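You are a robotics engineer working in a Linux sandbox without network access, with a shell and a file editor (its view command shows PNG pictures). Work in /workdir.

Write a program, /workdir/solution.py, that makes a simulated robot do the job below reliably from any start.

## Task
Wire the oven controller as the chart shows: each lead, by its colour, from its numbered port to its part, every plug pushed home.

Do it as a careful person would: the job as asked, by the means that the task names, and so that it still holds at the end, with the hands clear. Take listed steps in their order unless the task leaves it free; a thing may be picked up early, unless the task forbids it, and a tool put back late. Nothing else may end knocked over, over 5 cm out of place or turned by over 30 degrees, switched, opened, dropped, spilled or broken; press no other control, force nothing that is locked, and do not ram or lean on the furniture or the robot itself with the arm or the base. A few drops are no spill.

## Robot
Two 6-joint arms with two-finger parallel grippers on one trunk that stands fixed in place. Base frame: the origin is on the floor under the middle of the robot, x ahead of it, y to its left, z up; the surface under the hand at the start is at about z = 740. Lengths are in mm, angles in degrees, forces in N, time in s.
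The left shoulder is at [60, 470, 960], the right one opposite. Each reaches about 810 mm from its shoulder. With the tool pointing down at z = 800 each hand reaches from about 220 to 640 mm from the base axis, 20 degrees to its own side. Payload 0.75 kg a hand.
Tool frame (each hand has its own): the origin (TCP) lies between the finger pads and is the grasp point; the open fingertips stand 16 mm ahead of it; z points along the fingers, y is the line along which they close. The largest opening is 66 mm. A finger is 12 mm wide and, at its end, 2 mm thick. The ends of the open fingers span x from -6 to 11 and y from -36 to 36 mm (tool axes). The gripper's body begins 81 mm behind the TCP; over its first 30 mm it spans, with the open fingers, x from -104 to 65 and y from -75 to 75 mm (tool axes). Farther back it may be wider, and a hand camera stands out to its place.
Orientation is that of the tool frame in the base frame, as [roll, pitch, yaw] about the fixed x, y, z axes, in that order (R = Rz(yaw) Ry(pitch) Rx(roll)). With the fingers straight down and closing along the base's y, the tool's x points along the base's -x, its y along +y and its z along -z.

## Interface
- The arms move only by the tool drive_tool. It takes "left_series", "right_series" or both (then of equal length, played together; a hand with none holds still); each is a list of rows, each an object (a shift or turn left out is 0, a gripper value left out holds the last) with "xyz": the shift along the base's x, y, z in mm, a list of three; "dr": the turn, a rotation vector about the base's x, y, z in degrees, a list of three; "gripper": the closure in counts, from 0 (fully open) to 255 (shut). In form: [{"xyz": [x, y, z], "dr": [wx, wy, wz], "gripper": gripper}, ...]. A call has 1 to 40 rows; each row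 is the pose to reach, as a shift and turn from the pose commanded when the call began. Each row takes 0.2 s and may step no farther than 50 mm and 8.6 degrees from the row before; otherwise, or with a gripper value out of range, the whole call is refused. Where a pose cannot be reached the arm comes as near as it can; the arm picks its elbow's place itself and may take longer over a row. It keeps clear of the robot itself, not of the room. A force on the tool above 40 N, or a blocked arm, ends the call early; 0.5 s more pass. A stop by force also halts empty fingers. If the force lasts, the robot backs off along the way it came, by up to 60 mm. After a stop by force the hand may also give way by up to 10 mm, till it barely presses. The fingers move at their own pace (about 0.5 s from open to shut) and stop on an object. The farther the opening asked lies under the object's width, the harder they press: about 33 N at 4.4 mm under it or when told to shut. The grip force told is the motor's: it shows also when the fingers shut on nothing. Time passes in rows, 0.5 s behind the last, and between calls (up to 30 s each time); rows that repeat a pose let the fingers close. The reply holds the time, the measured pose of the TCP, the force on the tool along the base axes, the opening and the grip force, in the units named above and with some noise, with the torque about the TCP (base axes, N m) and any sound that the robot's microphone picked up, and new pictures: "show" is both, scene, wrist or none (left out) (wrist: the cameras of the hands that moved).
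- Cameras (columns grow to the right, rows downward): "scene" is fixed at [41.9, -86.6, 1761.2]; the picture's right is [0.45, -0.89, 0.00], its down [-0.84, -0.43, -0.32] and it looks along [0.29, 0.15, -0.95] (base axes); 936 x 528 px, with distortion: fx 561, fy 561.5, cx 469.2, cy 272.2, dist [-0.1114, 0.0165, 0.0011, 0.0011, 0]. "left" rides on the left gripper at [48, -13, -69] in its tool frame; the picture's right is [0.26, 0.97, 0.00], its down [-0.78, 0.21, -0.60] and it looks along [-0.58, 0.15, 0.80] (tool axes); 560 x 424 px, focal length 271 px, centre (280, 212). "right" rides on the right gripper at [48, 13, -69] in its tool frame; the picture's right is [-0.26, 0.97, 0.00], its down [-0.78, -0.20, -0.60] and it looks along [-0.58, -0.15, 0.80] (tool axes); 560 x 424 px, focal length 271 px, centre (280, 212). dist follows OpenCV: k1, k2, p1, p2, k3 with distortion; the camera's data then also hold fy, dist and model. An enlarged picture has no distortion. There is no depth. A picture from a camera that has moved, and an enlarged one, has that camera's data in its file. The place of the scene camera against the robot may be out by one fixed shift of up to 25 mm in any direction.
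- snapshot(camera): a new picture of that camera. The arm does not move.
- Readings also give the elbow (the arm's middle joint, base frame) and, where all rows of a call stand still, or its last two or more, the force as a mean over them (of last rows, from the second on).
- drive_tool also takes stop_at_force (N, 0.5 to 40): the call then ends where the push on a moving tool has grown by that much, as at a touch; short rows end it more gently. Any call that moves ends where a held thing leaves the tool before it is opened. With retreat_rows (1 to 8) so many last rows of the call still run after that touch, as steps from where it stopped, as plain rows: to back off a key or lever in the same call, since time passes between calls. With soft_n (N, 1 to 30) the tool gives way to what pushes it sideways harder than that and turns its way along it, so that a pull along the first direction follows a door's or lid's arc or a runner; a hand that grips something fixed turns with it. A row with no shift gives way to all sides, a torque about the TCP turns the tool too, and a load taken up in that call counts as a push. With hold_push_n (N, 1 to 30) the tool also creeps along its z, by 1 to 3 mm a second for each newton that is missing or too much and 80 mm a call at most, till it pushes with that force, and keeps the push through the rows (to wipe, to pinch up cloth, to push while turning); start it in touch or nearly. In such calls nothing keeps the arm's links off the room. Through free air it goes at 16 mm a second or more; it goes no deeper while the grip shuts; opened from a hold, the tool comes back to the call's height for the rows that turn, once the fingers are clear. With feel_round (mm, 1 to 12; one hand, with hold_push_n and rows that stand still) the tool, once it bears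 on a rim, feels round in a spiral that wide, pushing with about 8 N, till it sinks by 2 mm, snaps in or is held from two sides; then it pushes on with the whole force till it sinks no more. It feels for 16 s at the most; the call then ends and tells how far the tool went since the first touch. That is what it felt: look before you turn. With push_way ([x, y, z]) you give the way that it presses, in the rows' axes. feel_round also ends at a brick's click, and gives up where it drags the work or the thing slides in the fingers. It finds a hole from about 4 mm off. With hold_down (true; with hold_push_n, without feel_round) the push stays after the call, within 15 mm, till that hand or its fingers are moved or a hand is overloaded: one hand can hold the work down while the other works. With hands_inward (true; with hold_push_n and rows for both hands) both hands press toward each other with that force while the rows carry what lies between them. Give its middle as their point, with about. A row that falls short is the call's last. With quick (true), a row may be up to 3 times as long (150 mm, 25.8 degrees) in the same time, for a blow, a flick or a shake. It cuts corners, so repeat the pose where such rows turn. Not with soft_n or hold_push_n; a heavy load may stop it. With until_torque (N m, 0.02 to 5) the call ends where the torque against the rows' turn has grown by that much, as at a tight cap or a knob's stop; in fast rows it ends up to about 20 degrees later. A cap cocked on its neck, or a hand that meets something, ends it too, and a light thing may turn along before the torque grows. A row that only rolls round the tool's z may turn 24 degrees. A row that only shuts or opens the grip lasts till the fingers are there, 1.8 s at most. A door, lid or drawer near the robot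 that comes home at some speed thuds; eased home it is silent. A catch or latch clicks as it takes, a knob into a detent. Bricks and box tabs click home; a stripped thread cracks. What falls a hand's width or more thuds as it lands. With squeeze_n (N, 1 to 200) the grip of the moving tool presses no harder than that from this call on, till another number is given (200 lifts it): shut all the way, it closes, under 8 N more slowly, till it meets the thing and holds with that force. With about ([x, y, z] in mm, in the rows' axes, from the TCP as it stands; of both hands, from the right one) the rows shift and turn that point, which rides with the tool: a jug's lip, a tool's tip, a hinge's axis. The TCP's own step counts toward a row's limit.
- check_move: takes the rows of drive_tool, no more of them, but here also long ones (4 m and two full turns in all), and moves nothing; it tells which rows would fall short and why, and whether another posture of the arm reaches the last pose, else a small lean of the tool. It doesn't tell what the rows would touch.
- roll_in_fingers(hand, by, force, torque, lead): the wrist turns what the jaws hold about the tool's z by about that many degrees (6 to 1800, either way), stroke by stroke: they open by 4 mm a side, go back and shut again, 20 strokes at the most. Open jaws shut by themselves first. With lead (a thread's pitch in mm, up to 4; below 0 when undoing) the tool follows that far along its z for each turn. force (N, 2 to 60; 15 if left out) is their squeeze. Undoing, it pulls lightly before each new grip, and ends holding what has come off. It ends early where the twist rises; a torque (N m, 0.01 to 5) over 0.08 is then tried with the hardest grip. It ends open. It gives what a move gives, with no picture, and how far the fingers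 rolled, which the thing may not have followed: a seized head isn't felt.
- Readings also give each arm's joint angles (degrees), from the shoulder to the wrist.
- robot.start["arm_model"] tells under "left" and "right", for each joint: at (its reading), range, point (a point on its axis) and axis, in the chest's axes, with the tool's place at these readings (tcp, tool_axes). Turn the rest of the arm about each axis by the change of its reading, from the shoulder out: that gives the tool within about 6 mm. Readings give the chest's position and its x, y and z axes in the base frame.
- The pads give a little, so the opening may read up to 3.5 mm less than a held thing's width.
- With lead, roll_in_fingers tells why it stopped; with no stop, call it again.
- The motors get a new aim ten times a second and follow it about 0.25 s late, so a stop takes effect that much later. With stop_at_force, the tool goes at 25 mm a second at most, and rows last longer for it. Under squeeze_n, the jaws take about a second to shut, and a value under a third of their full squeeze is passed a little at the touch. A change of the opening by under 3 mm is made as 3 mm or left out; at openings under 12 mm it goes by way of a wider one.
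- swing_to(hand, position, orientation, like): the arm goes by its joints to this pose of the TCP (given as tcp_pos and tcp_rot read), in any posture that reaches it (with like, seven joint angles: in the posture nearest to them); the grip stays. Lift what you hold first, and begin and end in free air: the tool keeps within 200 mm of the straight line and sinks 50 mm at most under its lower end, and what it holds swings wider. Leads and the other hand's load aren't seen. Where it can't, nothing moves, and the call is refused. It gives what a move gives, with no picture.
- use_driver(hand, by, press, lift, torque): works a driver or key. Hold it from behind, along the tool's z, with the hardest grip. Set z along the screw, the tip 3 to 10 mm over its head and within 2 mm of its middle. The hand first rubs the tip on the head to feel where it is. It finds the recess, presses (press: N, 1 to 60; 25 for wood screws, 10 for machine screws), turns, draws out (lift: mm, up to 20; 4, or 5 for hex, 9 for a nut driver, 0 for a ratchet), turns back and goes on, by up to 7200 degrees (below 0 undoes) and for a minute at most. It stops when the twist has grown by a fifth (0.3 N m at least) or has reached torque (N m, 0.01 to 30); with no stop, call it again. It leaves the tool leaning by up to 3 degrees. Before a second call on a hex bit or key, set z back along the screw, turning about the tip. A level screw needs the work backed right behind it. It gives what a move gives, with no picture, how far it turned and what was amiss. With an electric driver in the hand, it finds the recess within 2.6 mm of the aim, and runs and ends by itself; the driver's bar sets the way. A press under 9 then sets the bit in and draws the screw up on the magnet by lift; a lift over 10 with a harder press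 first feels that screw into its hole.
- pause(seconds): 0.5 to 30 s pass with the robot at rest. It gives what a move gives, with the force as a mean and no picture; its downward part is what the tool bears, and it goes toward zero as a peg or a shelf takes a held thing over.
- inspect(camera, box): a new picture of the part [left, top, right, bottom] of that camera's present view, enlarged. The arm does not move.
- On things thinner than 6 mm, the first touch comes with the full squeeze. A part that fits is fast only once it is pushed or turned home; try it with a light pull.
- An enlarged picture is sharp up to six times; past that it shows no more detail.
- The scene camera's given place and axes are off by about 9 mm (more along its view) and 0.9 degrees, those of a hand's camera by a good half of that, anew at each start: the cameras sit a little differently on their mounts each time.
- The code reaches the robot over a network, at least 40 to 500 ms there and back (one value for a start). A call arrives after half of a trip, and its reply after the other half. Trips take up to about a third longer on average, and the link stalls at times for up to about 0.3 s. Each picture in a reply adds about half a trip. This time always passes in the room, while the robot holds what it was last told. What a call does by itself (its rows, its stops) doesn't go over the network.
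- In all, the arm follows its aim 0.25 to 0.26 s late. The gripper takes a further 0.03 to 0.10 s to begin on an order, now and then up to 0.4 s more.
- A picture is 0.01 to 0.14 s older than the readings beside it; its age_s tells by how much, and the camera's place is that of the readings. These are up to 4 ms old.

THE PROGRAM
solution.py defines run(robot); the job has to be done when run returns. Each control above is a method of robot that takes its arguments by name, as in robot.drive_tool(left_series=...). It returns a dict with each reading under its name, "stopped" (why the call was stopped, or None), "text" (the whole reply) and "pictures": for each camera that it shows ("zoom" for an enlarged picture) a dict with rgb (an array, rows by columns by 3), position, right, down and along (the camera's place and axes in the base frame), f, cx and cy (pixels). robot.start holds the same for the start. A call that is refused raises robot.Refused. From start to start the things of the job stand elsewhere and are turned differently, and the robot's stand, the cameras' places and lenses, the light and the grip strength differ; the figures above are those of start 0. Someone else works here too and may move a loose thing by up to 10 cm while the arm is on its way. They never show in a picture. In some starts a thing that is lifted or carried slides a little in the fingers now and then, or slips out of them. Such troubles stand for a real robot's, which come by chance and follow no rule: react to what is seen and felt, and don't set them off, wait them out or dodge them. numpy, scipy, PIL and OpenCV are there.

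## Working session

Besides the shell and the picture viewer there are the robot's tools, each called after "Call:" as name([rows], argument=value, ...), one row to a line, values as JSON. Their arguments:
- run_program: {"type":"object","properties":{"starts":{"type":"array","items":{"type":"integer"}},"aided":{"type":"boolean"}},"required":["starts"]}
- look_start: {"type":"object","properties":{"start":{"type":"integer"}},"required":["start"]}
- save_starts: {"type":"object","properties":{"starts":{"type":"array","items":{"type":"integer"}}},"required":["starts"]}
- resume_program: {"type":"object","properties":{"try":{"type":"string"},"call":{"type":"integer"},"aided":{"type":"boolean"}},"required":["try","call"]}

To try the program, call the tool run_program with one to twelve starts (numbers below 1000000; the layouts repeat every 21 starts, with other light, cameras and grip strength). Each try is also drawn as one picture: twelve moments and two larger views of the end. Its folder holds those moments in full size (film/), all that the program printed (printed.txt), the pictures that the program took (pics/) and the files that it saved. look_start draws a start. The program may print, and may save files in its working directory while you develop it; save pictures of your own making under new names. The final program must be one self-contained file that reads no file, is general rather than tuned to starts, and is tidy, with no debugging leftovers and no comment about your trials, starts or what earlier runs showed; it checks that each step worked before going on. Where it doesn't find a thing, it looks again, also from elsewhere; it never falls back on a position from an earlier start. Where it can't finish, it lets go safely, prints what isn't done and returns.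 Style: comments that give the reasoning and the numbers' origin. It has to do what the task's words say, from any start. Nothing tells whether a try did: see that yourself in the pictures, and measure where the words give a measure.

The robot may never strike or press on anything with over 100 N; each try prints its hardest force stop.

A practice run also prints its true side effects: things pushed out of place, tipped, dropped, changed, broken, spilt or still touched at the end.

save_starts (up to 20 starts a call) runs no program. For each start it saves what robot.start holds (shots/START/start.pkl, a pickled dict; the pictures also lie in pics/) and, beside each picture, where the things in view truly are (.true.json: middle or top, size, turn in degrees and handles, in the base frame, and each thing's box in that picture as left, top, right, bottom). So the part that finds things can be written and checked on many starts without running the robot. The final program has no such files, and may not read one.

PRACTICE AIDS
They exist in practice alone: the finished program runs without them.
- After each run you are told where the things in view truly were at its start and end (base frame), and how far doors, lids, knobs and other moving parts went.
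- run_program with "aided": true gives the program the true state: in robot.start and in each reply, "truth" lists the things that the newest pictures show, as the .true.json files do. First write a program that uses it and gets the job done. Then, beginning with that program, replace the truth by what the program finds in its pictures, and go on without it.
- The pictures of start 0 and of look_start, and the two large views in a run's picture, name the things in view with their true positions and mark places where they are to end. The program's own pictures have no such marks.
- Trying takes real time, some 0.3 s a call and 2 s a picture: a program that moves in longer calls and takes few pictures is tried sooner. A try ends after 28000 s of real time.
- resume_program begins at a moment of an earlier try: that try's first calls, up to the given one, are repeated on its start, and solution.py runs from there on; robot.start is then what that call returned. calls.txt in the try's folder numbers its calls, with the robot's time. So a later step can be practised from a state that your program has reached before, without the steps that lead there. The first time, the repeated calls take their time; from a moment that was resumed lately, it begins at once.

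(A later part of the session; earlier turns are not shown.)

```bash
cd /workdir; cat src/h_job.py
```

```text
# ---------------------------------------------------------------- the job


class Job:
    MOST_MOVES, MOST_TROUBLES = 90, 20  # making way, walking and plugging in take about 25 moves

    def __init__(self, robot):
        self.robot = robot
        self.arms = [Arm(robot, side) for side in ("left", "right")]
        self.busy = set(self.arms)  # the arms that are not parked
        self.table = Table()
        self.chart = {}  # colour: its port and its part
        self.wired = {}  # socket: the colour of the plug in it
        self.snapped = set()  # the sockets whose plug was heard going home
        self.snags = Counter()  # how often each lead has held a hand back
        self.presses = Counter()  # for each socket and arm; the arms take turns where both reach
        self.planner = None
        self.random = np.random.default_rng(0)

    # ------------------------------------------------------------ looking

    def find_bearings(self):
        """Finds the board in the scene picture and then in each hand's, which also
        shows how the arm's readings are off."""
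        scene = self.robot.start["pictures"]["scene"]
        for attempt in range(6):
            calibration = Calibration(*find_board(View(scene), attempt))
            for arm in self.arms:
                arm.calibration = calibration
            if all(arm.wake(attempt) for arm in self.arms):
                return
            for arm, side in zip(self.arms, (1, -1)):
                arm.go(inv(arm.board()) @ hand_pose((280 + 40 * (attempt % 2), side * (300 - 30 * attempt), 1000)))
            scene = self.robot.snapshot(camera="scene")["pictures"]["scene"]
        raise Trouble("the hand cameras do not find their fingers and the board")

    def use(self, arm):
        """Parks the other arm high over its own end of the table."""
        for other in self.busy - {arm}:
            place = np.array([-215, 450 if other.side == "left" else -590, 220])
            other.travel(hand_pose(place, other.facing(place)[1]))
        self.busy = {arm} - {None}

    def look(self, arm):
        view = arm.picture()
        located = arm.locate(view, self.wired)
        top = TopView(view, arm.camera(), located)
        self.table.note(top)
        log('plugs', *[f'{p.colour[0]}{flat(p.pose).round()}' for p in self.table.plugs])
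        return top

    def look_at(self, arm, place, height=Arm.TRAVEL_Z):
        self.use(arm)
        arm.travel(arm.outlook(place * [1, 1, 0], height), WIDEST)
        return self.look(arm)

    def nearest_arm(self, y):
        left, right = self.arms
        return left if carry(left.board(), y * Y)[1] > 0 else right

    def seek(self, colour):
        """Looks over the table, outward from where the lead was last, until its loose plugs are found."""
        near = self.table.last_y.get(colour, 0)
        for height in (200, 130):
            unseen = np.array([*product(range(TABLE_FRONT + 10, -20, 40), range(*TABLE_ENDS, 40), [0])])
            while len(unseen) and not self.planner.all_found(colour):
                place = unseen[np.argmin(np.linalg.norm(unseen - (-200, near, 0), axis=1))]
                top = self.look_at(self.nearest_arm(place[1]), place + self.random.uniform(-20, 20, 3), height)
                away = np.linalg.norm(unseen - place, axis=1)
                unseen = unseen[(away > 0) & ~(top.covers(unseen, 45) & (away < height))]
        if not self.planner.all_found(colour):
            if self.planner.loose(colour):  # the missing plug may hang over the table's edge, or lie under cords
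                move = self.planner.next_move(colour)
                self.carry_out(move, self.look_at(move.arm, move.plug.pose[:3, 3]))
            raise Trouble(f"a {colour} plug is nowhere to be seen")

    def survey(self):
        for arm, side in zip(self.arms, (1, -1)):
            for y in (150, 340):
                arm.travel(hand_pose((-215, carry(inv(arm.board()), side * y * Y)[1], 230)))
                self.look(arm)
        self.busy = set()  # each now stands well on its own side

    def review(self):
        """Looks at the waiting leads again: the one just hoisted or wired may have dragged them along."""
        for plug in sorted(self.table.plugs, key=lambda plug: plug.pose[1, 3]):
            if self.planner.free_sockets(plug.colour) and not self.table.known(plug.colour, plug.pose):
                self.look_at(self.nearest_arm(plug.pose[1, 3]), plug.pose[:3, 3], 200)

    def look_up_chart(self):
        """Reads the chart over the top of the board, with the fingers raised out of the way."""
        middle = np.array([250, 20, 150])
        for (x, y), (arm, side) in product(((310, 200), (380, 120), (400, 270)), zip(self.arms, (1, -1))):
            self.use(arm)
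            place = carry(inv(arm.board()), (x, side * y, 1160))
            arm.travel(hand_pose(place, np.degrees(np.arctan2(*(middle - place)[1::-1])), 52))
            arm.locate(arm.picture(), self.wired)
            view = arm.enlarged(arm.camera(), middle, (150, 110))  # the card, with 100 mm to spare on each side
            mask_fingers(view, arm.mount, arm.opening)
            chart = read_chart(view, arm.camera())
            if chart:
                return chart
        raise Trouble("the chart could not be read")

    # ------------------------------------------------------------ handling

    def pick(self, move, top):
        """Lifts the plug. Gives the tool's pose in its frame, and whether other cords were near."""
        arm, colour = move.arm, move.plug.colour
        rolled = pose(roll=self.planner.lift(arm, move.plug.pose, Planner.hold(move.grip))[1])
        arm.go(shifted(move.plug.pose, 47 * Z) @ rolled @ Planner.hold(move.grip), opening=OPEN_TO_PICK)
        view = arm.picture()
        arm.locate(view, self.wired)
        place = find_lying(view, arm.camera(), move.plug)
        if place is None:
            raise Trouble(f"the {colour} plug is not under the hand")
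        cords = Cords(Plug(colour, place), [top, TopView(view, arm.camera())])
        along, aside = cords.way_in(self.random)
        log('cords', cords.near(), along, aside, cords.any_height.sum(), cords.low.sum())
        dump('cords.pkl', (NOW['call'], cords.any_height, cords.low, along, aside))
        hold = Planner.hold(move.grip, along)

        def over(height, aside=0):
            return place @ pose((0, aside, height)) @ rolled @ hold

        # The fingers come down shut and open just over the barrel. So they comb any
        # cord that hangs there aside, instead of closing round it together with the plug.
        arm.open_to(0)
        arm.go(over(40, aside), over(15, aside), pace=15)
        # Beside a close neighbour they open less, so that a tip goes down between the two.
        opening = np.clip(self.table.beside(move.plug, place @ pose(along * X)), 16, OPEN_TO_PICK)
        arm.open_to(opening)
        if apart(over(14), arm.tool()) > (opening - 2 * BARREL_RADIUS) / 5:
            arm.go(over(13))
        arm.go(over(0.5))
        self.table.forget(move.plug)
        self.table.stir(colour)
        arm.open_to(0)
        log('at grasp', gap(arm.tool() @ inv(hold), place @ rolled), opening, arm.opening)
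        if not arm.holds():
            raise Trouble(f"the fingers closed to {arm.opening} mm, not on the {colour} barrel")
        if cords.near():
            self.draw_out(arm, colour, place @ rolled, hold)
        return hold, cords.near()

    def draw_out(self, arm, colour, plug, hold):
        """Slides the held plug out from under other cords, as far as there is room. Backward frees
        its pin; forward leaves a cord behind the fingers. After a snag the other way is tried first."""
        def fits(place):
            tool = place @ hold
            return arm.strain(tool) + self.planner.room(tool, OPEN_TO_PICK) < 3 and carry(place, PIN_TIP * X)[0] < -10

        for way in np.roll((-1, 1), self.snags[colour]):
            places = [shifted(plug @ pose(way * far * X), 14 * Z) for far in (55, 40, 25, 0)]
            log('draw', way, [fits(p) for p in places])
            with suppress(HeldBack):
                return arm.creep(shifted(plug, 8 * Z) @ hold, next(filter(fits, places), places[-1]) @ hold)

    def lay(self, arm, colour, hold, spot, wary=False):
        roll = Planner.LAY_ROLLS[self.planner.lay_costs(arm, spot, hold).argmin()]
        # A rolled hand has to stay so high that its lower finger can open over the table.
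        down = shifted(spot, (1 + 13 * np.sin(np.radians(abs(roll)))) * Z) @ pose(roll=roll) @ hold
        arm.travel(shifted(down, 22 * Z), wary=wary)
        arm.go(down, pace=12)
        self.let_go(arm)
        self.table.last_y[colour] = spot[1, 3]
        self.planner.used.append((colour, spot))
        self.look_at(arm, spot[:3, 3])

    def hoist(self, move, hold):
        """Lifts the plug until the whole lead hangs free, which draws it out of the others and takes
        any twist out of it. The other plug is then set down, and the cord is paid out in a loop."""
        arm, colour, y = move.arm, move.plug.colour, move.plug.pose[1, 3]
        self.planner.hoists[colour] += 1
        for plug in self.planner.loose(colour):
            self.table.forget(plug)
        arm.creep(shifted(arm.tool(), 80 * Z), *(arm.aloft(y, *stage) for stage in RISING), within=20)
        arm.go(arm.aloft(move.landing, *CROSSING), pace=15)
        self.robot.pause(seconds=3)  # for the swing to die down
        for part, stage in zip((0, 0, 0.3, 1), PAYING_OUT):
            arm.go(arm.aloft(move.landing + part * (move.spot[1, 3] - move.landing), *stage), pace=15)
        self.lay(arm, colour, hold, move.spot)
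        self.table.last_y[colour] = move.landing

    def plug_in(self, arm, colour, hold, socket, wary):
        """Lines the plug up by the hand's camera, which sees both it and the board, and pushes it in."""
        arm.travel(in_line(socket, -22, self.planner.entry(arm, socket, hold)[1]) @ hold, wary=wary)
        # The socket's mouth takes a pin that is 2 mm off; should it miss twice, the aim is varied.
        for aside in ((0, 0), (0, 0), (0, 1.5), (0, -1.5), (1.5, 0), (-1.5, 0)):
            held = inv(arm.find_held(colour, inv(hold)))
            cost, roll = self.planner.entry(arm, socket, held)
            log('entry', socket, cost, roll)
            if not np.isfinite(cost):
                raise Trouble(f"the {colour} plug has shifted too far in the fingers")
            mouth = shifted(in_line(socket, 0, roll), (0, *aside))
            arm.go(shifted(mouth, -16 * X) @ held)
            arm.locate(arm.picture(), self.wired)
            if self.push(arm, socket, mouth, held, 0) > 6:
                self.wired[socket] = colour
                return self.let_go(arm)
            arm.go(shifted(mouth, -22 * X) @ held, push=0)
        raise Trouble(f"the {colour} plug does not enter {socket}")

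    def push(self, arm, socket, mouth, hold, touch, step=3.0, opening=None):
        """Pushes a plug on in short steps until it snaps home, and gives the depth reached. mouth is its
        pose at depth 0, touch the depth at which the push begins; there the fingers close to opening."""
        stroke = Stroke(arm, mouth, hold)
        for short in (11, 6, 2):  # a run-up takes up the joints' play
            stroke.go_to(touch - short)
        if opening:
            arm.open_to(opening)
        force, twisting = 0.0, False
        for _ in range(30):
            before = stroke.depth()
            reply = stroke.go_to(before + step, force, twisting)
            depth = stroke.depth()
            log('PUSH', force, np.r_[depth, (arm.tool() - stroke.tool_at(depth))[1:3, 3]], stroke.twist, reply.get('heard'), arm.force)
            if "snap" in (reply.get("heard") or ""):
                self.snapped.add(socket)
                if not reply["stopped"]:  # it snaps up to 2 mm before the barrel meets the face
                    reply = stroke.go_to(depth + 3, np.clip(force + 3, 22, 28))
                break
            on_the_face = depth < min(5, before + 1) and force > 7
            if reply["stopped"] or depth > stroke.END or force > 36 or on_the_face:
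                break
            force = max(0, force + 1.2 * (before + step - depth))  # the arm gives by a mm for 1.2 N
            # The socket's spring takes 11 to 21 N from 19 mm on. A plug that sticks there is twisted, as room allows.
            room = self.planner.room(stroke.tool_at(HOME, stroke.twist_step), OPEN_TO_LET_GO, socket)
            twisting = 15 < depth < before + 1.5 and force > 12 and np.isfinite(room) and stroke.bend(stroke.twist_step) > 10
        if not reply["stopped"]:
            arm.ease_off()
        return stroke.depth()

    def reach_for(self, socket, hold, depth):
        """Brings the open fingers of the better placed arm to this hold on a plug
        that is so deep in the socket. Gives the arm, and the plug's pose at depth 0."""
        arm = min(self.arms, key=lambda arm: self.planner.entry(arm, socket, hold)[0] + 4 * self.presses[socket, arm])
        roll = self.planner.entry(arm, socket, hold)[1]
        plug = in_line(socket, depth, roll)
        self.use(arm)
        arm.travel(plug @ pose(28 * Z) @ hold, OPEN_TO_LET_GO)
        arm.locate(arm.picture(), self.wired)
        arm.go(plug @ hold)
        return arm, in_line(socket, 0, roll)

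    def press_home(self, socket, standing, step):
        """Pushes a plug that stands out by its shoulder, with the fingers round the
        sleeve: there it cannot slide through them. Near 20 degrees' lean their front edges are upright."""
        hold = grip_on_plug(18, -BARREL_HALF - 5)
        arm, mouth = self.reach_for(socket, hold, HOME - standing - 14)
        self.presses[socket, arm] += 1
        self.push(arm, socket, mouth, hold, HOME - standing, step, 2 * SLEEVE_RADII[1])
        self.let_go(arm)
        return arm

    def unplug(self, socket, standing):
        """Draws out a plug that will not go home, as when a cord is caught under
        its shoulder. It goes far enough back for that cord to slip off the pin, and is laid down."""
        grip, depth = (25, 0), HOME - standing
        hold = Planner.hold(grip)
        arm, mouth = self.reach_for(socket, hold, depth)
        arm.open_to(2 * BARREL_RADIUS - 4.5)  # the full squeeze; yet fingers that slip off cannot tear at the cord
        for pull in range(0, 33, 4):
            arm.go(shifted(mouth, (depth - 8) * X) @ hold, push=-pull)
            depth = (inv(mouth) @ arm.tool() @ inv(hold))[0, 3]
            log('PULL', pull, depth, arm.opening, arm.force)
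            if depth < 10 or not arm.holds():  # the socket grips only the last 20 mm of the pin's way
                break
        if depth >= 10 or not arm.holds():
            return self.let_go(arm)
        plug = Plug(self.strike_off(socket), lying(in_line(socket, -60)))
        with suppress(HeldBack):
            arm.go(shifted(mouth, -10 * X) @ hold, push=0)
            arm.creep(shifted(mouth, -60 * X) @ hold)
        self.put_down(Move(0, plug, arm, grip, None, None), hold, False)

    def let_go(self, arm):
        """Opens and rises clear, first back along the fingers."""
        arm.open_to(max(OPEN_TO_LET_GO, arm.opening))
        clear = shifted(arm.tool(), -20 * arm.tool()[:3, 2])
        arm.go(clear, shifted(clear, 25 * Z), push=0)

    def carry_out(self, move, top):
        arm, colour = move.arm, move.plug.colour
        hold = Planner.hold(move.grip)
        try:
            hold, wary = self.pick(move, top)
            if move.landing is not None:
                self.hoist(move, hold)
            elif move.socket is None:
                self.lay(arm, colour, hold, move.spot, wary)
            else:
                self.plug_in(arm, colour, hold, move.socket, wary)
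        except Trouble as trouble:
            caught = isinstance(trouble, HeldBack)
            self.snags[colour] += caught
            self.planner.failures[colour, arm.side, move.grip] += 0.7
            self.put_down(move, hold, caught)
            raise

    def put_down(self, move, hold, caught):
        """Gets rid of the plug after a failure. If its cord is caught, only the way back is safe."""
        arm = move.arm
        for spot in [self.planner.refuge(move), move.plug.pose @ pose((-15, 0, 4))][caught:]:
            if arm.holds() and (arm.tool() @ inv(hold))[2, 3] > 4 * BARREL_RADIUS:
                with suppress(HeldBack):
                    return self.lay(arm, move.plug.colour, hold, spot, wary=caught)
        self.let_go(arm)

    # ------------------------------------------------------------ checking

    def standing_out(self, top, socket):
        """How far the plug in this socket is from home, or None if the picture does not show it there."""
        def shows(points):
            return top.view.shows(top.view.pixels(top.camera, points)) & (points[:, 0] < 0.5)

        if top is None or not top.located:
            return None
        plug = find_barrel(top.view, top.camera, self.wired[socket], in_line(socket, HOME - 4), (9, 0.8, 1.5), shows, 0.6)
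        log('seat', socket, None if plug is None else -BARREL_HALF - plug[0, 3])
        return None if plug is None else -BARREL_HALF - plug[0, 3]

    def strike_off(self, socket):
        """Notes that the socket is empty again. Gives the colour of the plug that was in it."""
        colour = self.wired.pop(socket)
        self.snapped.discard(socket)
        self.table.last_y[colour] = SOCKETS[socket]
        return colour

    def secure(self, socket, arm, top=None):
        """Sees to it that this plug is home, or else left to be plugged in anew.
        Gives the last view, which may serve for the next socket."""
        standing, heard = self.standing_out(top, socket), False
        for presses in range(4):
            for aside, height in ((0, 105), (45, 105), (-45, 105), (0, 150)):
                if standing is None:
                    top = self.look_at(arm, np.array([-55, SOCKETS[socket] + aside, 0]), height)
                    standing = self.standing_out(top, socket)
            if standing is None:
                self.strike_off(socket)
                return top
            # The pictures tell the gap to about 1 mm, and a cord in it keeps it at 3. A plug is
            # pressed if in doubt. One that was never heard going home is judged more strictly.
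            heard = heard or socket in self.snapped
            if presses:
                allowed = 1.8 if heard else 1.0
            else:
                allowed = 0.9 if heard else -np.inf
            if standing < allowed:
                self.snapped.add(socket)
                return top
            self.snapped.discard(socket)
            if presses < 3:
                arm, standing = self.press_home(socket, standing, 4 + 3 * presses), None
        self.unplug(socket, standing)
        raise Trouble(f"the plug in {socket} does not go home")

    def check_all(self):
        """Later leads may have tugged at earlier ones, so every plug is looked at again."""
        top = None
        for socket in sorted(self.wired, key=SOCKETS.get):
            near = top is not None and abs(top.camera[1, 3] - SOCKETS[socket]) < 140
            top = self.secure(socket, self.nearest_arm(SOCKETS[socket]), top if near else None)

    # ------------------------------------------------------------ the whole

    def advance(self, colour, bay):
        """One move of this lead, planned again after fresh looks at where it ends and begins."""
        looked = top = None
        for looks in range(9):
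            self.seek(colour)
            move = self.planner.next_move(colour, bay, looked)
            log('MOVE', move.plug.colour, flat(move.plug.pose), move.arm.side, move.grip, move.socket or flat(move.spot), move.cost, bay and tuple(map(round, bay)), '' if move.landing is None else f'HOIST {move.landing}')
            if move.spot is not None and looks < 3 and not self.table.known(colour, move.spot):
                looked = None
                self.look_at(move.arm, move.spot[:3, 3], 200)
            elif looked and self.busy == {looked.arm} == {move.arm} and apart(looked.plug.pose, move.plug.pose) < 25:
                self.carry_out(move, top)
                if move.socket:
                    self.secure(move.socket, move.arm)
                if move.landing is not None or not self.planner.free_sockets(colour):
                    self.review()
                return
            else:
                looked, top = move, self.look_at(move.arm, move.plug.pose[:3, 3])
        raise Trouble(f"the {colour} plugs do not lie still")

    def wire(self):
        self.find_bearings()
        self.survey()
        self.chart = self.look_up_chart()
        self.planner = Planner(self.arms, self.table, self.chart, self.wired)
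        self.work()

    def work(self):
        troubles, colour = Counter(), None
        for _ in range(self.MOST_MOVES):
            try:
                open_leads = [lead for lead in self.chart if self.planner.free_sockets(lead)]
                if not open_leads:
                    self.check_all()
                    if len(self.snapped) == len(SOCKETS):
                        return
                    continue
                # A lead that keeps giving trouble waits until the others are done.
                least = min(troubles[lead] // 4 for lead in open_leads)
                hopeful = [lead for lead in open_leads if troubles[lead] // 4 == least]
                for colour in hopeful:
                    self.seek(colour)
                if all(map(self.planner.all_found, hopeful)):
                    colour, bay = self.planner.next_lead(hopeful)
                    self.advance(colour, bay)
            except Trouble as trouble:
                print("Trying again:", trouble)
                log('TROUBLE', trouble)
                troubles[colour] += 1
                if sum(troubles.values()) > self.MOST_TROUBLES:
                    break

    def finish(self):
        """Takes the hands away and tells what is left undone."""
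        for arm in self.busy:
            with suppress(Trouble):
                if arm.holds():
                    self.let_go(arm)
        with suppress(Trouble):
            self.use(None)
        undone = [socket for socket in SOCKETS if socket not in self.snapped]
        print(f"Not done: no plug is known to be home in {', '.join(undone)}." if undone else "All ten plugs are home.")


def run(robot):
    job = Job(robot)
    try:
        job.wire()
    except Trouble as trouble:
        print("Giving up:", trouble)
    job.finish()
```

```bash
cd /workdir; cat src/a_geometry.py src/g_plan.py
```

```text
from collections import Counter, namedtuple
from contextlib import suppress
from itertools import permutations, product

import cv2
import numpy as np
from scipy.spatial.transform import Rotation

# ---------------------------------------------------------------- poses
# A pose is a 4 x 4 matrix. A small change of pose is six numbers: a rotation
# vector in degrees and a shift in mm.


def unit(v):
    v = np.asarray(v, float)
    return v / (np.linalg.norm(v, axis=-1, keepdims=True) + 1e-12)


def turn(rotvec):
    return Rotation.from_rotvec(np.array(rotvec, float), degrees=True).as_matrix()


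def pose(position=(0, 0, 0), heading=0.0, pitch=0.0, roll=0.0):
    """Pose whose x axis has this heading and points up by pitch."""
    T = np.eye(4)
    T[:3, :3] = Rotation.from_euler("xyz", [roll, -pitch, heading], degrees=True).as_matrix()
    T[:3, 3] = position
    return T


def frame(axes, position):
    """Pose from axes (columns) that may be a little out of square."""
    u, _, vt = np.linalg.svd(np.array(axes, float))
    T = pose(position)
    T[:3, :3] = u @ vt
    return T


def inv(T):
    return np.linalg.inv(T)


def carry(T, points):
    return np.asarray(points, float) @ T[:3, :3].T + T[:3, 3]


def nudge(T, change):
    """T turned about its own origin and shifted, in its parent's axes."""
    moved = T.copy()
    moved[:3, :3] = turn(change[:3]) @ T[:3, :3]
    moved[:3, 3] += change[3:]
    return moved


def shifted(T, shift):
    return pose(shift) @ T


def gap(goal, T):
    """The change that nudges T onto goal."""
    rotvec = Rotation.from_matrix(goal[:3, :3] @ T[:3, :3].T).as_rotvec(degrees=True)
    return np.r_[rotvec, goal[:3, 3] - T[:3, 3]]


def apart(A, B):
    return np.linalg.norm(A[:3, 3] - B[:3, 3])


def heading_of(T):
    return np.degrees(np.arctan2(T[..., 1, 0], T[..., 0, 0]))


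def flat(T):
    """x, y and heading, for one pose or many."""
    return np.stack([T[..., 0, 3], T[..., 1, 3], heading_of(T)], -1)


def pitch_of(T):
    return np.degrees(np.arcsin(np.clip(T[2, 0], -1, 1)))


def wrapped(angle):
    return (angle + 180) % 360 - 180


def spaced(a, b, count):
    """Points evenly spread between a and b, without the ends."""
    return np.linspace(np.array(a, float), np.array(b, float), count + 2)[1:-1]




# ---------------------------------------------------------------- planning

OPEN_TO_PICK, OPEN_TO_LET_GO = 28.0, 22.0  # mm; 7 and 4 mm of air beside the barrel
TABLE_FRONT, TABLE_ENDS = -290, (-670, 600)  # x and y in the board's frame
# The hand's x, z and lean in a hoist. The lead is 490 mm long from the fingers on, and the more the hand
# leans, the straighter it hangs. Being stiff, it hangs 50 mm behind the fingers. Drawing back while
# paying out lays the far plug over so that it points forward.
RISING = ((-130, 220, 20), (-130, 380, 45), (-130, 550, 70))
CROSSING = (-90, 560, 70)
PAYING_OUT = ((-55, 490, 65), (-170, 410, 50), (-250, 280, 25), (-220, 130, 10))


class Table:
    """What the hand cameras last saw lying in front of the board."""

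    def __init__(self):
        self.plugs = []  # the newest first
        self.last_y = {}  # colour: where to begin looking for a plug that has gone missing
        self.colours = {colour: np.zeros(TopView.SHAPE, np.float32) for colour in COLOURS}
        self.fresh = {colour: np.zeros(TopView.SHAPE, np.float32) for colour in COLOURS}  # seen since that lead moved

    def note(self, top):
        found = top.plugs()

        def gone(old):
            return (any(new.colour == old.colour and apart(old.pose, new.pose) < 15 for new in found)
                    or top.shows(old.pose) and top.plug_score(old.colour, flat(old.pose))[0] < 0.6)
        for old in filter(gone, self.plugs):
            self.forget(old)
        self.plugs = found + self.plugs
        for colour, shares in top.colours.items():
            self.colours[colour][top.seen] = shares[top.seen]
            self.fresh[colour][top.seen] = 1

    def stir(self, colour):
        """This lead is being moved, so where its cord was tells nothing any more."""
        self.colours[colour][:] = self.fresh[colour][:] = 0

    def known(self, colour, spot):
        """Whether this spot has been seen since any of the other leads moved."""
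        corners = list(product((-15, 15), repeat=2))
        return all(TopView.at(seen, flat(spot), corners).min() > 0.5
                   for other, seen in self.fresh.items() if other != colour)

    def others(self, plug):
        return [other for other in self.plugs if apart(other.pose, plug.pose) > BARREL_RADIUS]

    def forget(self, plug):
        self.plugs = self.others(plug)
        self.last_y[plug.colour] = plug.pose[1, 3]

    def beside(self, plug, place):
        """How far to either side of place, which is on this plug, the axis of another one passes."""
        axis = spaced(SLEEVE_END * X, PIN_TIP * X, 12)
        points = [point for other in self.others(plug) for point in carry(inv(place) @ other.pose, axis)]
        return min((abs(y) for x, y, _ in points if abs(x) < 10), default=np.inf)

    def clutter(self, colour, places, xs, ys):
        """The part of this patch of a plug's frame that other leads cover, for each place."""
        others = np.max([shares for other, shares in self.colours.items() if other != colour], axis=0)
        return TopView.at(others, places, [(x, y) for x in xs for y in ys]).mean(1)


def threat(places, socket, other):
    """0 to 1 for plugs lying at these places: how much the cord from socket to other
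    is in the way. It runs like a Bezier arch, 130 mm deep over a span of 320 and 165
    over 225, and hangs in the air for the first 100 mm, where it would come between the fingers."""
    t, span = np.linspace(-0.05, 0.5, 12), SOCKETS[other] - SOCKETS[socket]
    x = SLEEVE_END - BARREL_HALF - 4 * (250 - 0.38 * abs(span)) * t * (1 - t)
    y = SOCKETS[socket] + span * t * t * (3 - 2 * t)
    away = np.hypot(places[..., :1] - x, places[..., 1:2] - y) / (18 + 20 * t)
    return (np.interp(t, (0.2, 0.35), (1, 0.5)) * np.exp(-0.5 * away ** 2)).max(-1)


# A move goes to the socket, or else to the spot. One that hoists the whole lead has a landing, the y for its other plug.
Move = namedtuple("Move", "cost plug arm grip socket spot landing", defaults=[None])
Bay = namedtuple("Bay", "side edge")  # the table from side * y = edge outward; side 1 is the left


class End:
    """The places where one end of a lead can be, the present one first: what it costs to
    put it there and to take it from there in each way, and to leave it there for good."""

    def __init__(self, places, putting, taking, leaving, seated):
        self.places, self.leaving, self.seated = np.array(places), np.array(leaving), np.array(seated)
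        self.putting, self.taking = np.float32(putting), np.float32(taking)


class Planner:
    """Chooses the next move. Neither arm reaches far past the middle and a cord is short, so
    a lead walks to its sockets plug by plug, and changes hands on the table. Costs are in
    units of strain."""

    # The hand's lean, and its heading against the plug's. Leaning lifts the hand's body over the boxes.
    GRIPS = [*product((0, 8, 15, 20, 25, 30), [0]), *product((0, 15), (180, -180))]
    LAY_ROLLS = (0, -10, 10, -20, 20)
    MOVE = 2.5  # the cost of any move
    # Spots keep 58 mm from the table's edges, and so far from the face that the hand clears the boxes.
    XS, YS = range(TABLE_FRONT + 58, -111, 20), range(TABLE_ENDS[0] + 58, TABLE_ENDS[1] - 58, 24)

    def __init__(self, arms, table, chart, wired):
        self.table, self.chart, self.wired = table, chart, wired
        self.failures = Counter()  # for each lead, arm and grip
        self.used = []  # the colour and the spot of each plug that was laid down
        self.hoists = Counter()  # for each lead
        self.farthest = {}  # for each lead and side: how far out both its plugs have been since its last hoist
        self.spots = np.array([pose((x, y, BARREL_RADIUS), heading)
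                               for x, y, heading in product(self.XS, self.YS, (0, -25, 25, -55, 55))])
        self.ways = [(arm, grip) for arm in arms for grip in self.GRIPS]
        self.laying = self.winding(self.spots) + [self.lay_costs(arm, self.spots, self.hold(grip)).min(0)
                                                  for arm, grip in self.ways]
        self.picking = {side: self.pick_costs(side) for side in (-1, 1)}
        self.hanging = {arm: np.array([max(arm.strain(arm.aloft(y, *stage)) for stage in (CROSSING, PAYING_OUT[0]))
                                       for y in self.YS]) for arm in arms}

    # ------------------------------------------------------------ what the arms can do

    @staticmethod
    def hold(grip, along=-2.0):
        return grip_on_plug(grip[0], along, grip[1])

    def winding(self, plugs):
        """For each way, infinite for the plugs that it holds only after a whole turn of the wrist.
        Carrying a plug from one side of that limit to the other would twist a loop into its cord."""
        turned = [heading_of(plugs) + grip[1] - arm.facing(plugs[..., :3, 3])[1] for arm, grip in self.ways]
        return np.where(np.abs(turned) > 180, np.inf, 0)

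    def lay_costs(self, arm, spots, hold):
        """For each roll about the plug's axis, which lets an arm reach farther sideways."""
        return np.array([arm.strain(spots @ pose(roll=roll) @ hold) + (roll / 28) ** 2 for roll in self.LAY_ROLLS])

    def pick_costs(self, side):
        """For each way and spot. The cord is stiff enough to swing a plug that is
        let go by up to 60 degrees, towards pointing away from its partner."""
        costs = np.array([self.winding(plugs) + [arm.strain(plugs @ self.hold(grip)) for arm, grip in self.ways]
                          for plugs in (self.spots @ pose(heading=side * swing) for swing in (5, 30, 55))])
        return np.minimum(costs, costs.min(0) + 2 * self.MOVE).mean(0)

    def room(self, tool, opening, socket=None):
        """A cost for the hand coming within 10 mm of the board or its plugs, but for the one in socket."""
        free = clearance(tool, hand_points(opening), self.wired.keys() - {socket})
        return np.inf if free < 2 else (max(0, 10 - free) / 6) ** 2

    def lift(self, arm, plug, hold):
        """The cost of picking up with this hold on the plug, and the best roll. A roll
        takes the wrist off straight, but one fingertip then slides on the table."""
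        options = [(np.inf, 0)]
        for roll in (0, -12, 12):
            tool = plug @ pose(roll=roll) @ hold
            cost = arm.strain(np.array([tool, shifted(tool, 45 * Z)])).max() + (roll / 12) ** 2
            if cost < min(options)[0]:
                options.append((cost + self.room(tool, OPEN_TO_PICK), roll))
        return min(options)

    def lifting(self, plug, begun=None):
        """The cost of picking this plug up in each way. One that has failed before is
        dearer; near ties go to the arm that has begun to move this plug."""
        ready = begun.arm if begun and apart(begun.plug.pose, plug.pose) < 25 else None
        return self.winding(plug.pose) + [self.lift(arm, plug.pose, self.hold(grip))[0] - (arm is ready)
                                          + self.failures[plug.colour, arm.side, grip] for arm, grip in self.ways]

    def entry(self, arm, socket, hold):
        """The cost of plugging in with this hold on the plug, and the best roll."""
        options = [(np.inf, 0)]
        for roll in range(-35, 36, 7):
            before, home = (in_line(socket, depth, roll) @ hold for depth in (-25, HOME))
            cost = 2.5 * (arm.strain(np.array([before, home])).max() + (roll / 28) ** 2)
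            if cost < min(options)[0]:
                options.append((cost + self.room(home, OPEN_TO_LET_GO, socket), roll))
        return min(options)

    # ------------------------------------------------------------ which lead is next

    def free_sockets(self, colour):
        return sorted((socket for socket in self.chart[colour] if socket not in self.wired), key=SOCKETS.get)

    def loose(self, colour):
        """The lead's loose plugs as far as they are known, from right to left like its free sockets."""
        newest = [plug for plug in self.table.plugs if plug.colour == colour][:len(self.free_sockets(colour))]
        return sorted(newest, key=lambda plug: plug.pose[1, 3])

    def all_found(self, colour):
        return len(self.loose(colour)) == len(self.free_sockets(colour))

    def hooked(self, colour, side):
        """Whether this lead has come back from this side since it was hoisted. Then
        it hangs on another, and pulling it away again would only tighten the tangle."""
        out = min(side * plug.pose[1, 3] for plug in self.loose(colour))
        key = colour, side, self.hoists[colour]
        self.farthest[key] = max(out, self.farthest.get(key, out))
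        return out < self.farthest[key] - 40

    def stuck(self, colour, side):
        """Whether it is no use trying any longer to get this lead out to this side."""
        moves = sum(lead == colour for lead, _ in self.used)
        return self.hooked(colour, side) and self.hoists[colour] >= 3 or moves >= 9

    def staging(self, order):
        """A loose plug that gets under a wired cord links with it when it is lifted. So each
        lead has to wait clear of the stretch of table that those before it will use.
        Gives the effort for this order, and a bay for each lead that has to make way."""
        ys = {colour: np.array([plug.pose[1, 3] for plug in self.loose(colour)]) for colour in order}
        effort, bays, edges = 0, {}, {1: -np.inf, -1: -np.inf}
        for rank, colour in enumerate(order):
            effort += 10 * rank * (len(ys[colour]) == 1)  # what is begun is finished first
            side = 1 if ys[colour].mean() > ys[order[0]].mean() else -1
            out, stuck = np.sort(side * ys[colour]), self.stuck(colour, side)
            effort += 10 * sum(side * ys[earlier].mean() > out.mean() for earlier in order[:rank])  # nor does any pass another
            if out[0] < edges[side] - 20:  # plugs do not stay quite where they are laid
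                if not stuck:
                    bays[colour] = Bay(side, edges[side])
                parked = np.maximum(out, edges[side] + 52 * np.arange(len(out)))
                effort += (4 if stuck else 1) * np.sum((parked > out + 20) + (parked - out) / 200)
                effort += max(0, parked[-1] - max(side * y for y in self.YS)) / 20
                edges[side] = parked[-1] + 52
            for side in edges:
                edges[side] = max(edges[side], *side * ys[colour], *(side * SOCKETS[name] + 50 for name in self.chart[colour]))
        return effort, bays

    def next_lead(self, colours):
        """Of these, the lead to move next, and its bay if it only makes way. The outermost goes first."""
        order = min(permutations(colours), key=lambda order: self.staging(order)[0])
        bays = self.staging(order)[1]
        log('order', order, bays, [(c, s) for c in colours for s in (1, -1) if self.hooked(c, s)])
        return bays.popitem() if bays else (order[0], None)

    # ------------------------------------------------------------ the moves of one lead

    def untidiness(self, colour, hoisted=False):
        """For each spot: cords under the plug or the fingers, other plugs near, a cord left askew or hanging
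        off the table. A spot that this lead has used before gets dearer, so that no plan goes round in circles."""
        places = flat(self.spots)
        cost = 8 * self.table.clutter(colour, places, np.arange(-24, 44, 4), np.arange(-12, 13, 4))
        cost += 8 * self.table.clutter(colour, places, np.arange(-12, 13, 3), np.arange(-21, 22, 3))
        for sockets in self.chart.values():
            if all(socket in self.wired for socket in sockets):
                cost += 3 * np.maximum(*(threat(places, *ends) for ends in permutations(sockets)))
        along = np.array([[x, 0, 0, 1] for x in (-40, -10, 15, 40)], float).T
        for other in (plug for plug in self.table.plugs if not (hoisted and plug.colour == colour)):
            offsets = (self.spots @ along)[..., None] - (other.pose @ along)[:, None]
            cost += (np.maximum(0, 45 - np.linalg.norm(offsets, axis=1).min((1, 2))) / 10) ** 2
        for lead, spot in self.used:
            cost += (lead == colour) * np.exp(-((places - flat(spot))[:, :2] ** 2).sum(1) / 30 ** 2)
        return cost + (places[:, 2] / 60) ** 2 + (np.maximum(0, -195 - places[:, 0]) / 50) ** 2

    def end(self, colour, socket, side, untidy, bay):
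        """The End of a lead that belongs in this socket."""
        never = np.full(len(self.ways), np.inf)
        if socket in self.wired:
            return End([in_line(socket)], np.c_[never], np.c_[never], [0], [True])
        plug = self.loose(colour)[self.free_sockets(colour).index(socket)]
        goal = [SOCKETS[name] for name in self.chart[colour]] if bay is None else bay.side * (bay.edge + np.r_[0, 60])
        (_, y, heading), ys = flat(self.spots).T, [plug.pose[1, 3], *goal]
        keep = ((min(ys) - 70 < y) & (y < max(ys) + 70) & (side * heading > -40)
                & (untidy + self.laying.min(0) < 8))
        places = np.array([plug.pose, in_line(socket), *self.spots[keep]])
        # A lean of 25 degrees clears the boxes best and still lets the camera see the socket.
        entering = [np.inf if grip[1] or bay else self.entry(arm, socket, self.hold(grip))[0] + ((grip[0] - 25) / 20) ** 2
                    for arm, grip in self.ways]
        seated = np.arange(len(places)) == 1
        leaving = np.where(seated, 0, np.inf)
        if bay:  # at its edge, and so far forward that the cord stays on the table
            x, y, _ = flat(places).T
            past = bay.side * y - bay.edge
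            leaving = np.maximum(past / 100, -past / 2) + np.maximum(0, max(self.XS) - x) / 50
        return End(places, self.MOVE + np.c_[never, entering, (self.laying + untidy)[:, keep]],
                   np.c_[self.lifting(plug), never, self.picking[side][:, keep]], leaving, seated)

    @staticmethod
    def cord_costs(mover, partner, side, sockets):
        """For mover arriving at each place while partner is at each of its own. The cord needs some of
        its length for its bends: past 340 mm it tugs at a seated partner, or drags a loose one along.
        Near the table's edge, where the cord hangs over, it does so sooner and could pull the plug off.
        Swapping the ends over would twist a loop into the cord, so mover keeps to its side."""
        tails = [(end.places @ np.r_[SLEEVE_END, 0, 0, 1])[:, :2] for end in (mover, partner)]
        offset = tails[0][:, None] - tails[1]
        length = np.linalg.norm(offset, axis=2)
        tug = np.where(length > 345, np.inf, (np.maximum(0, length - 300) / 45) ** 2)
        slack = np.interp(partner.places[:, 0, 3] - TABLE_FRONT, (20, 110), (240, 320))
        cost = np.where(partner.seated, tug, (np.maximum(0, length - slack) / 25) ** 2)
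        cost += np.clip((45 - side * offset[..., 1]) / 15, 0, 3.5) ** 2
        cost[mover.seated] += 3 * threat(flat(partner.places), *sockets)
        cost[:, partner.seated] += 3 * threat(flat(mover.places), *sockets[::-1])[:, None]
        cost[np.ix_(mover.seated, partner.seated)] = 0
        return np.float32(cost)

    def walk(self, colour, bay, begun):
        """The first move of the lead's cheapest way into its sockets, or into the bay, plug by
        plug. It is found backward from the goal, over all pairs of places of the two ends."""
        sockets, untidy = sorted(self.chart[colour], key=SOCKETS.get), self.untidiness(colour)
        right, left = (self.end(colour, socket, side, untidy, bay) for socket, side in zip(sockets, (-1, 1)))
        to_go = np.float32(right.leaving[:, None] + left.leaving)
        ends = [(right, sockets[0], to_go, self.cord_costs(right, left, -1, sockets)),
                (left, sockets[1], to_go.T, self.cord_costs(left, right, 1, sockets[::-1]))]
        for end, _, rest, cord in ends * 5:
            arriving = rest + cord
            for putting, taking in zip(end.putting, end.taking):
                np.minimum(rest, taking[:, None] + (putting[:, None] + arriving).min(0), out=rest)
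        moves = []
        for plug, (end, socket, rest, cord) in zip(self.loose(colour), (e for e in ends if e[1] not in self.wired)):
            costs = self.lifting(plug, begun)[:, None] + end.putting + (rest + cord)[:, 0]
            way, place = np.unravel_index(costs.argmin(), costs.shape)
            goal = (socket, None) if end.seated[place] else (None, end.places[place])
            moves.append(Move(costs.min(), plug, *self.ways[way], *goal))
        return min(moves, key=lambda move: move.cost)

    def hoist(self, colour, bay, begun):
        """The best move that lifts the whole lead by one plug and lays it out anew in the front row of
        spots, in the bay or towards its sockets. The plugs come to lie 120 mm apart, the far one within 35 mm of its aim."""
        x, ys, heading = flat(self.spots).T
        row = (x == max(self.XS)) & (heading == 0)
        ys = ys[row]
        if bay:
            off = np.maximum((bay.side * ys - bay.edge) / 100, (bay.edge - bay.side * ys) / 20)
        else:
            off = np.abs(ys - np.mean([SOCKETS[socket] for socket in self.chart[colour]])) / 200
        untidy, scatter = self.untidiness(colour, True)[row], np.exp(-((ys[:, None] - ys) / 35) ** 2)
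        # Past the last spot, where the table ends, is worse than on top of another plug.
        landing = off + 12 + scatter @ (np.minimum(untidy, 8) - 12) / scatter.sum(1).max()
        laying = (self.laying[:, row] + untidy + off)[..., None] + landing + ((np.abs(ys[:, None] - ys) - 120) / 15) ** 2
        laying += np.array([self.hanging[arm] for arm, _ in self.ways])[:, None]
        moves = []
        for plug in self.loose(colour):
            # Held back to front, the cord would hang down ahead of the hand, over the board.
            rising = [np.inf if grip[1] else arm.strain(arm.aloft(plug.pose[1, 3], *RISING[-1])) for arm, grip in self.ways]
            costs = (self.lifting(plug, begun) + rising)[:, None, None] + laying + np.abs(ys - plug.pose[1, 3]) / 300
            way, held, far = np.unravel_index(costs.argmin(), costs.shape)
            moves.append(Move(costs.min(), plug, *self.ways[way], None, self.spots[row][held], ys[far]))
        return min(moves, key=lambda move: move.cost)

    def next_move(self, colour, bay=None, begun=None):
        """The leads lie through one another, so each is hoisted first, and again if it gets hooked.
        A hoist also fetches a plug that is out of reach or out of sight."""
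        plans = [self.walk] * self.all_found(colour) + [self.hoist] * (len(self.free_sockets(colour)) == 2)
        if not self.hoists[colour] or bay and self.hooked(colour, bay.side):
            plans.reverse()
        for plan in plans:
            move = plan(colour, bay, begun)
            if np.isfinite(move.cost):
                return move
        for plug in self.loose(colour):
            self.table.forget(plug)  # it may have been seen wrongly
        raise Trouble(f"no hand can get at the {colour} plugs")

    def refuge(self, move):
        """A clear spot near where this move's plug lay."""
        away = np.linalg.norm((self.spots - move.plug.pose)[:, :3, 3], axis=1)
        laying = self.laying[self.ways.index((move.arm, move.grip))]
        return self.spots[np.argmin(laying + self.untidiness(move.plug.colour) + away / 25)]
```

```bash
cd /workdir; cat src/debug.py dev/tail.py dev/ed.py; cat dev/x_stuck.py dev/x_press.py; cat dev/t61.py; cat dev/pushstat.py
```

```text
import pickle, time, os
np.set_printoptions(suppress=True, precision=2, linewidth=250)
LOGFILE = ['log.txt']
NOW = dict(call=0, t=0.0, truth=None)
def log(*a):
    a = [round(float(x), 2) if isinstance(x, (float, np.floating)) else x for x in a]
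    if LOGFILE[0]:
        with open(LOGFILE[0], 'a') as f: print(f"[{NOW['call']} {NOW['t']:.0f}s]", *a, file=f)
    else: print(*a)
def dump(name, thing):
    if LOGFILE[0] == 'log.txt':
        with open(name, 'ab') as f: pickle.dump(thing, f)
def record(arm, view, picture):
    view.number = NOW['call']
    dump('views.pkl', dict(n=view.number, side=arm.side, mount=arm.mount, opening=arm.opening, tool=arm.tool(), board=arm.board(), joints=arm.joints))
    log('picture', arm.side, round(view.f))
def packed(reply, fn):
    out = dict(reply)
    out['pictures'] = {k: dict(p, rgb=fn(p['rgb'])) for k, p in (reply.get('pictures') or {}).items()}
    return out
def read_tape(name):
    import glob
    out = []
    for part in sorted(glob.glob(name.replace('tape.pkl', 'tape*.pkl'))):
        with open(part, 'rb') as f:
            while True:
                try: out.append(pickle.load(f))
                except EOFError: break
    return out
class TapeEnd(BaseException): pass
class Tape:
    """Records the robot's replies; with a tape, plays its first calls back before going live."""
    def __init__(self, robot, tape=None, upto=None):
        self.robot, self.played = robot, read_tape(tape)[:None if upto is None else upto + 1] if tape else []
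        self.Refused = robot.Refused if robot else RuntimeError
        NOW['call'] = -1
        self.start = self.call('start', {})
    def call(self, name, kw):
        NOW['call'] += 1
        if NOW['call'] < len(self.played):
            was, _, reply = self.played[NOW['call']]
            if was != name: raise TapeEnd(f'call {NOW["call"]}: {name} but tape has {was}')
            reply = packed(reply, lambda b: cv2.imdecode(b, 1))
        elif self.robot is None: raise TapeEnd('end')
        else: reply = self.robot.start if name == 'start' else getattr(self.robot, name)(**kw)
        dump(f"tape{NOW['call'] // 200:02d}.pkl", (name, kw, packed(reply, lambda a: cv2.imencode('.png', a)[1])))
        NOW['t'] = reply.get('time_s', NOW['t']); NOW['truth'] = reply.get('truth') or NOW['truth']
        return reply
    def __getattr__(self, name):
        return lambda **kw: self.call(name, kw)


plain_run = run
def run(robot):
    plain_run(Tape(robot))
def sub(fn, old, new):
    fn='/workdir/src/'+fn+'.py'
    s=open(fn).read()
    assert s.count(old)==1, (fn, old, s.count(old))
    open(fn,'w').write(s.replace(old,new))
def between(fn, start, end, new):
    fn='/workdir/src/'+fn+'.py'
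    s=open(fn).read()
    assert s.count(start)==1, (fn, start, s.count(start))
    a=s.index(start); b=s.index(end,a+1) if end else len(s)
    open(fn,'w').write(s[:a]+new+s[b:])


def push3(self, arm, socket, mouth, hold, touch, step=3.0, opening=None):
    pads = carry(hold, ((TIP_FRONT + TIP_BACK) / 2, 0, TIP_Z - 4))[0] * X
    def depth():
        return carry(inv(mouth) @ arm.tool() @ inv(hold), pads)[0] - pads[0]
    def tool_at(deep, swing, twist=0):
        roll, pitch = np.multiply(swing, max(0, deep - 13))
        return mouth @ pose(deep * X + pads, pitch=pitch, roll=roll + twist) @ pose(-pads) @ hold
    swing = min(product((0, -0.25, 0.25, -0.5, 0.5), (0, 0.2, 0.42)), key=lambda swing: (
        arm.reading(tool_at(20, swing), tool_at(HOME, swing), 20) + 4 * abs(swing[0]) + 12 * swing[1]))
    turn_way = min((-1, 1), key=lambda s: arm.reading(tool_at(20, swing), tool_at(21, swing, 3 * s), 20))
    print('swing', swing, turn_way, [arm.reading(tool_at(20, swing), tool_at(21, swing, 3 * s), 20).round() for s in (-1, 1)], arm.joints.round())
    def go_to(deep, force=None, twist=0, stuck=False):
        ways = arm.ways(tool_at(deep, swing, twist), tool_at(deep + 10 if deep > 13 else deep - 10, swing, twist + 10 * turn_way * stuck))
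        return arm.go(tool_at(deep, swing, twist), ways=ways if deep > 13 else -ways, push=force)
    for short in (11, 6, 2):
        go_to(touch - short)
    if opening:
        arm.open_to(opening)
    force, twist, stuck = 0.0, 0, False
    for _ in range(30):
        before, q = depth(), arm.joints
        reply = go_to(before + step, force, twist, stuck)
        dev = gap(arm.tool(), tool_at(depth(), swing, twist))
        if depth() > 15: print(round(force), round(depth(), 1), dev[[0, 1, 2, 4, 5]].round(1), reply.get('heard') or '', arm.force.round(), twist, (arm.joints - q).round(1), reply['stopped'] and 'STOP' or '')
        if "snap" in (reply.get("heard") or ""):
            break
        if reply["stopped"] or depth() > HOME + 4 or force > 36 or depth() < min(5, before + 1) and force > 7:
            break
        force = max(0, force + 1.2 * (before + step - depth()))
        stuck = depth() > 15 and depth() < before + 1.5
        if stuck: twist += TWIST * turn_way
    if not reply["stopped"]:
        arm.ease_off()

TWIST = 1.5
def run(robot):
    import glob, sys
    class U(pickle.Unpickler):
        def find_class(self, m, n):
            return globals()[n] if m == '__main__' else super().find_class(m, n)
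    best = []
    for f in glob.glob('/workdir/tmp/push_*.pkl'):
        arm, args = U(open(f, 'rb')).load()
        best.append((np.linalg.norm(arm.told[:3, 3] - robot.start[arm.side + '_tcp_pos']), f))
    d, f = min(best); print(f, round(d, 2))
    arm, args = U(open(f, 'rb')).load()
    arm.robot = robot
    push3(None, arm, *args)


def run(robot):
    import re
    first = packed(read_tape(f'/workdir/runs/034_start155/tape00.pkl')[0][2], lambda b: cv2.imdecode(b, 1))
    t = Tape(robot)
    start = dict(first); start.update({k: v for k, v in t.start.items() if k != 'pictures'}); start['pictures'] = {}
    for cam in ('scene', 'left', 'right'):
        r = t.snapshot(camera=cam); start['pictures'][cam] = r['pictures'][cam]
        start.update({k: v for k, v in r.items() if k != 'pictures'})
    t.start = start
    job = Job(t)
    job.find_bearings()
    job.chart = {"blue": ("port 1", "GAS"), "green": ("port 2", "FONTE"), "red": ("port 3", "FAISCA"), "yellow": ("port 4", "SONDA"), "white": ("port 5", "ALARME")}
    job.wired.update({s: c for c, ss in job.chart.items() for s in ss})
    job.survey()
    job.planner = Planner(job.arms, job.table, job.chart, job.wired)
    plain = Stroke.go_to
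    rows = []
    def go_to(self, depth, force=None, twisting=False):
        SLOW[0] = MODE[0] if force is not None else 1
        r = plain(self, depth, force, twisting)
        SLOW[0] = 1
        m = re.search(r'limit at (\d+) N', r['text'])
        if force is not None: rows.append((force, self.arm.opening, self.depth(), *(self.arm.tool() - self.tool_at(self.depth()))[1:3, 3], int(m[1]) if m else bool(r['stopped']), np.linalg.norm(self.arm.force)))
        return r
    Stroke.go_to = go_to
    SLOW, MODE = [1], [1]
    plain_send = Arm.send
    def send(self, aims, opening=None):
        change = gap(aims[0], self.aim)
        return plain_send(self, [nudge(self.aim, change * k / SLOW[0]) for k in range(1, SLOW[0])] + aims, opening)
    Arm.send = send
    for socket in ('port 5', 'port 3', 'port 4', 'FONTE', 'ALARME', 'port 1'):
        for opening, MODE[0] in ((5.5, 1), (5.5, 4), (5.5, 10)):
            rows.clear()
            hold = grip_on_plug(18, -BARREL_HALF - 5)
            job.look_at(job.nearest_arm(SOCKETS[socket]), np.array([-55, SOCKETS[socket], 0]), 105)
            arm, mouth = job.reach_for(socket, hold, HOME - 1 - 14)
            job.push(arm, socket, mouth, hold, HOME - 1, 4, opening)
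            job.let_go(arm)
            R = np.array(rows)
            print(socket, arm.side, MODE, 'read', R[-2, 6].round(), 'force', R[-1, 0].round(), 'open', R[[0, -2, -1], 1].round(1), 'depth', R[[0, -2], 2].round(1), 'y', R[[0, -2], 3].round(1), 'z', R[[0, -2], 4].round(1), 'stop', R[-1, 5])
    job.finish()
import sys,glob,pickle,re
exec(open('src/a_geometry.py').read()); np.set_printoptions(suppress=True,precision=0,linewidth=200)
for RUN in sorted(sum((glob.glob(f'runs/{p}*') for p in sys.argv[1:]),[])):
    n=-1; cmd={}; show=0
    for part in sorted(glob.glob(RUN+'/tape*.pkl')):
        with open(part,'rb') as f:
            while True:
                try: name,kw,r=pickle.load(f)
                except EOFError: break
                n+=1
                if n==0:
                    for s in ('left','right'): cmd[s]=np.array(r[s+'_tcp_pos'])+(0,0,8)
                if name!='drive_tool': continue
                s='left' if 'left_series' in kw else 'right'
                row=np.array(kw[s+'_series'][-1]['xyz']); cmd[s]=cmd[s]+row
                off=cmd[s]-r[s+'_tcp_pos']
                if np.linalg.norm(off)>58: show=3
                if show>0:
                    show-=1
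                    m=re.search(r'limit at (\d+) N',r['text'])
                    print(RUN[5:],n,s[0],'row',row,'off',off,round(np.linalg.norm(off)),'F',np.array(r[s+'_contact_force']),(m[1]+'N' if m else 'blocked') if r['stopped'] else '', 'OOR' if 'out of reach' in r['text'] else '', r.get('heard') or '')
                if r['stopped'] or 'out of reach' in r['text']: cmd[s]=np.array(r[s+'_tcp_pos']); show=0
import re,glob,sys,collections,numpy as np
P=[]
for run in sorted(sum((glob.glob(f'runs/{p}_*') for p in sys.argv[1:]),[])):
    cur=None; side=None; entry=None
    for l in open(run+'/log.txt'):
        m=re.search(r'send (\w+) .* q \[([^\]]*)\]',l)
        if m:
            side=m[1]; q=np.array(m[2].split(),float)
            if cur and 'stopped' in l: cur['stop']=True
        m=re.search(r'entry (.*) (\S+) (\S+)$',l)
        if m: entry=(m[1],float(m[2]),int(m[3]))
        m=re.search(r'\[(\d+) .*swing \((.*), (.*)\) (\S+)',l)
        if m: cur=dict(run=run[5:],n=int(m[1]),side=side,q=q,entry=entry,swing=(float(m[2]),float(m[3])),pred=float(m[4]),rows=[],stop=False,snap=False); P.append(cur); entry=None
        m=re.search(r'PUSH (\S+) \[([^\]]*)\] 0 (\S+) \[([^\]]*)\]',l)
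        if m: cur['rows'].append([float(m[1]),*map(float,m[2].split()),*map(float,m[4].split())]); cur['snap']|=m[3]=='snap'
        if 'seat' in l: cur=None
import pickle; pickle.dump(P,open('tmp/pushes.pkl','wb'))
G=collections.defaultdict(list)
for p in P:
    if p['entry'] and p['rows'] and max(r[1] for r in p['rows'])>10: G[p['entry'][0],p['side'],'far' if abs(p['q'][0])>48 else 'near'].append(p)
for k in sorted(G):
    v=G[k]; f=[max(r[0] for r in p['rows']) for p in v]; F=[max(np.linalg.norm(r[4:]) for r in p['rows']) for p in v]
    print(k,len(v),'fail',sum(not p['snap'] for p in v),'force',np.percentile(f,[50,90]).round(),'read',np.percentile(F,[50,90]).round(),collections.Counter(p['swing'] for p in v).most_common(2))
```

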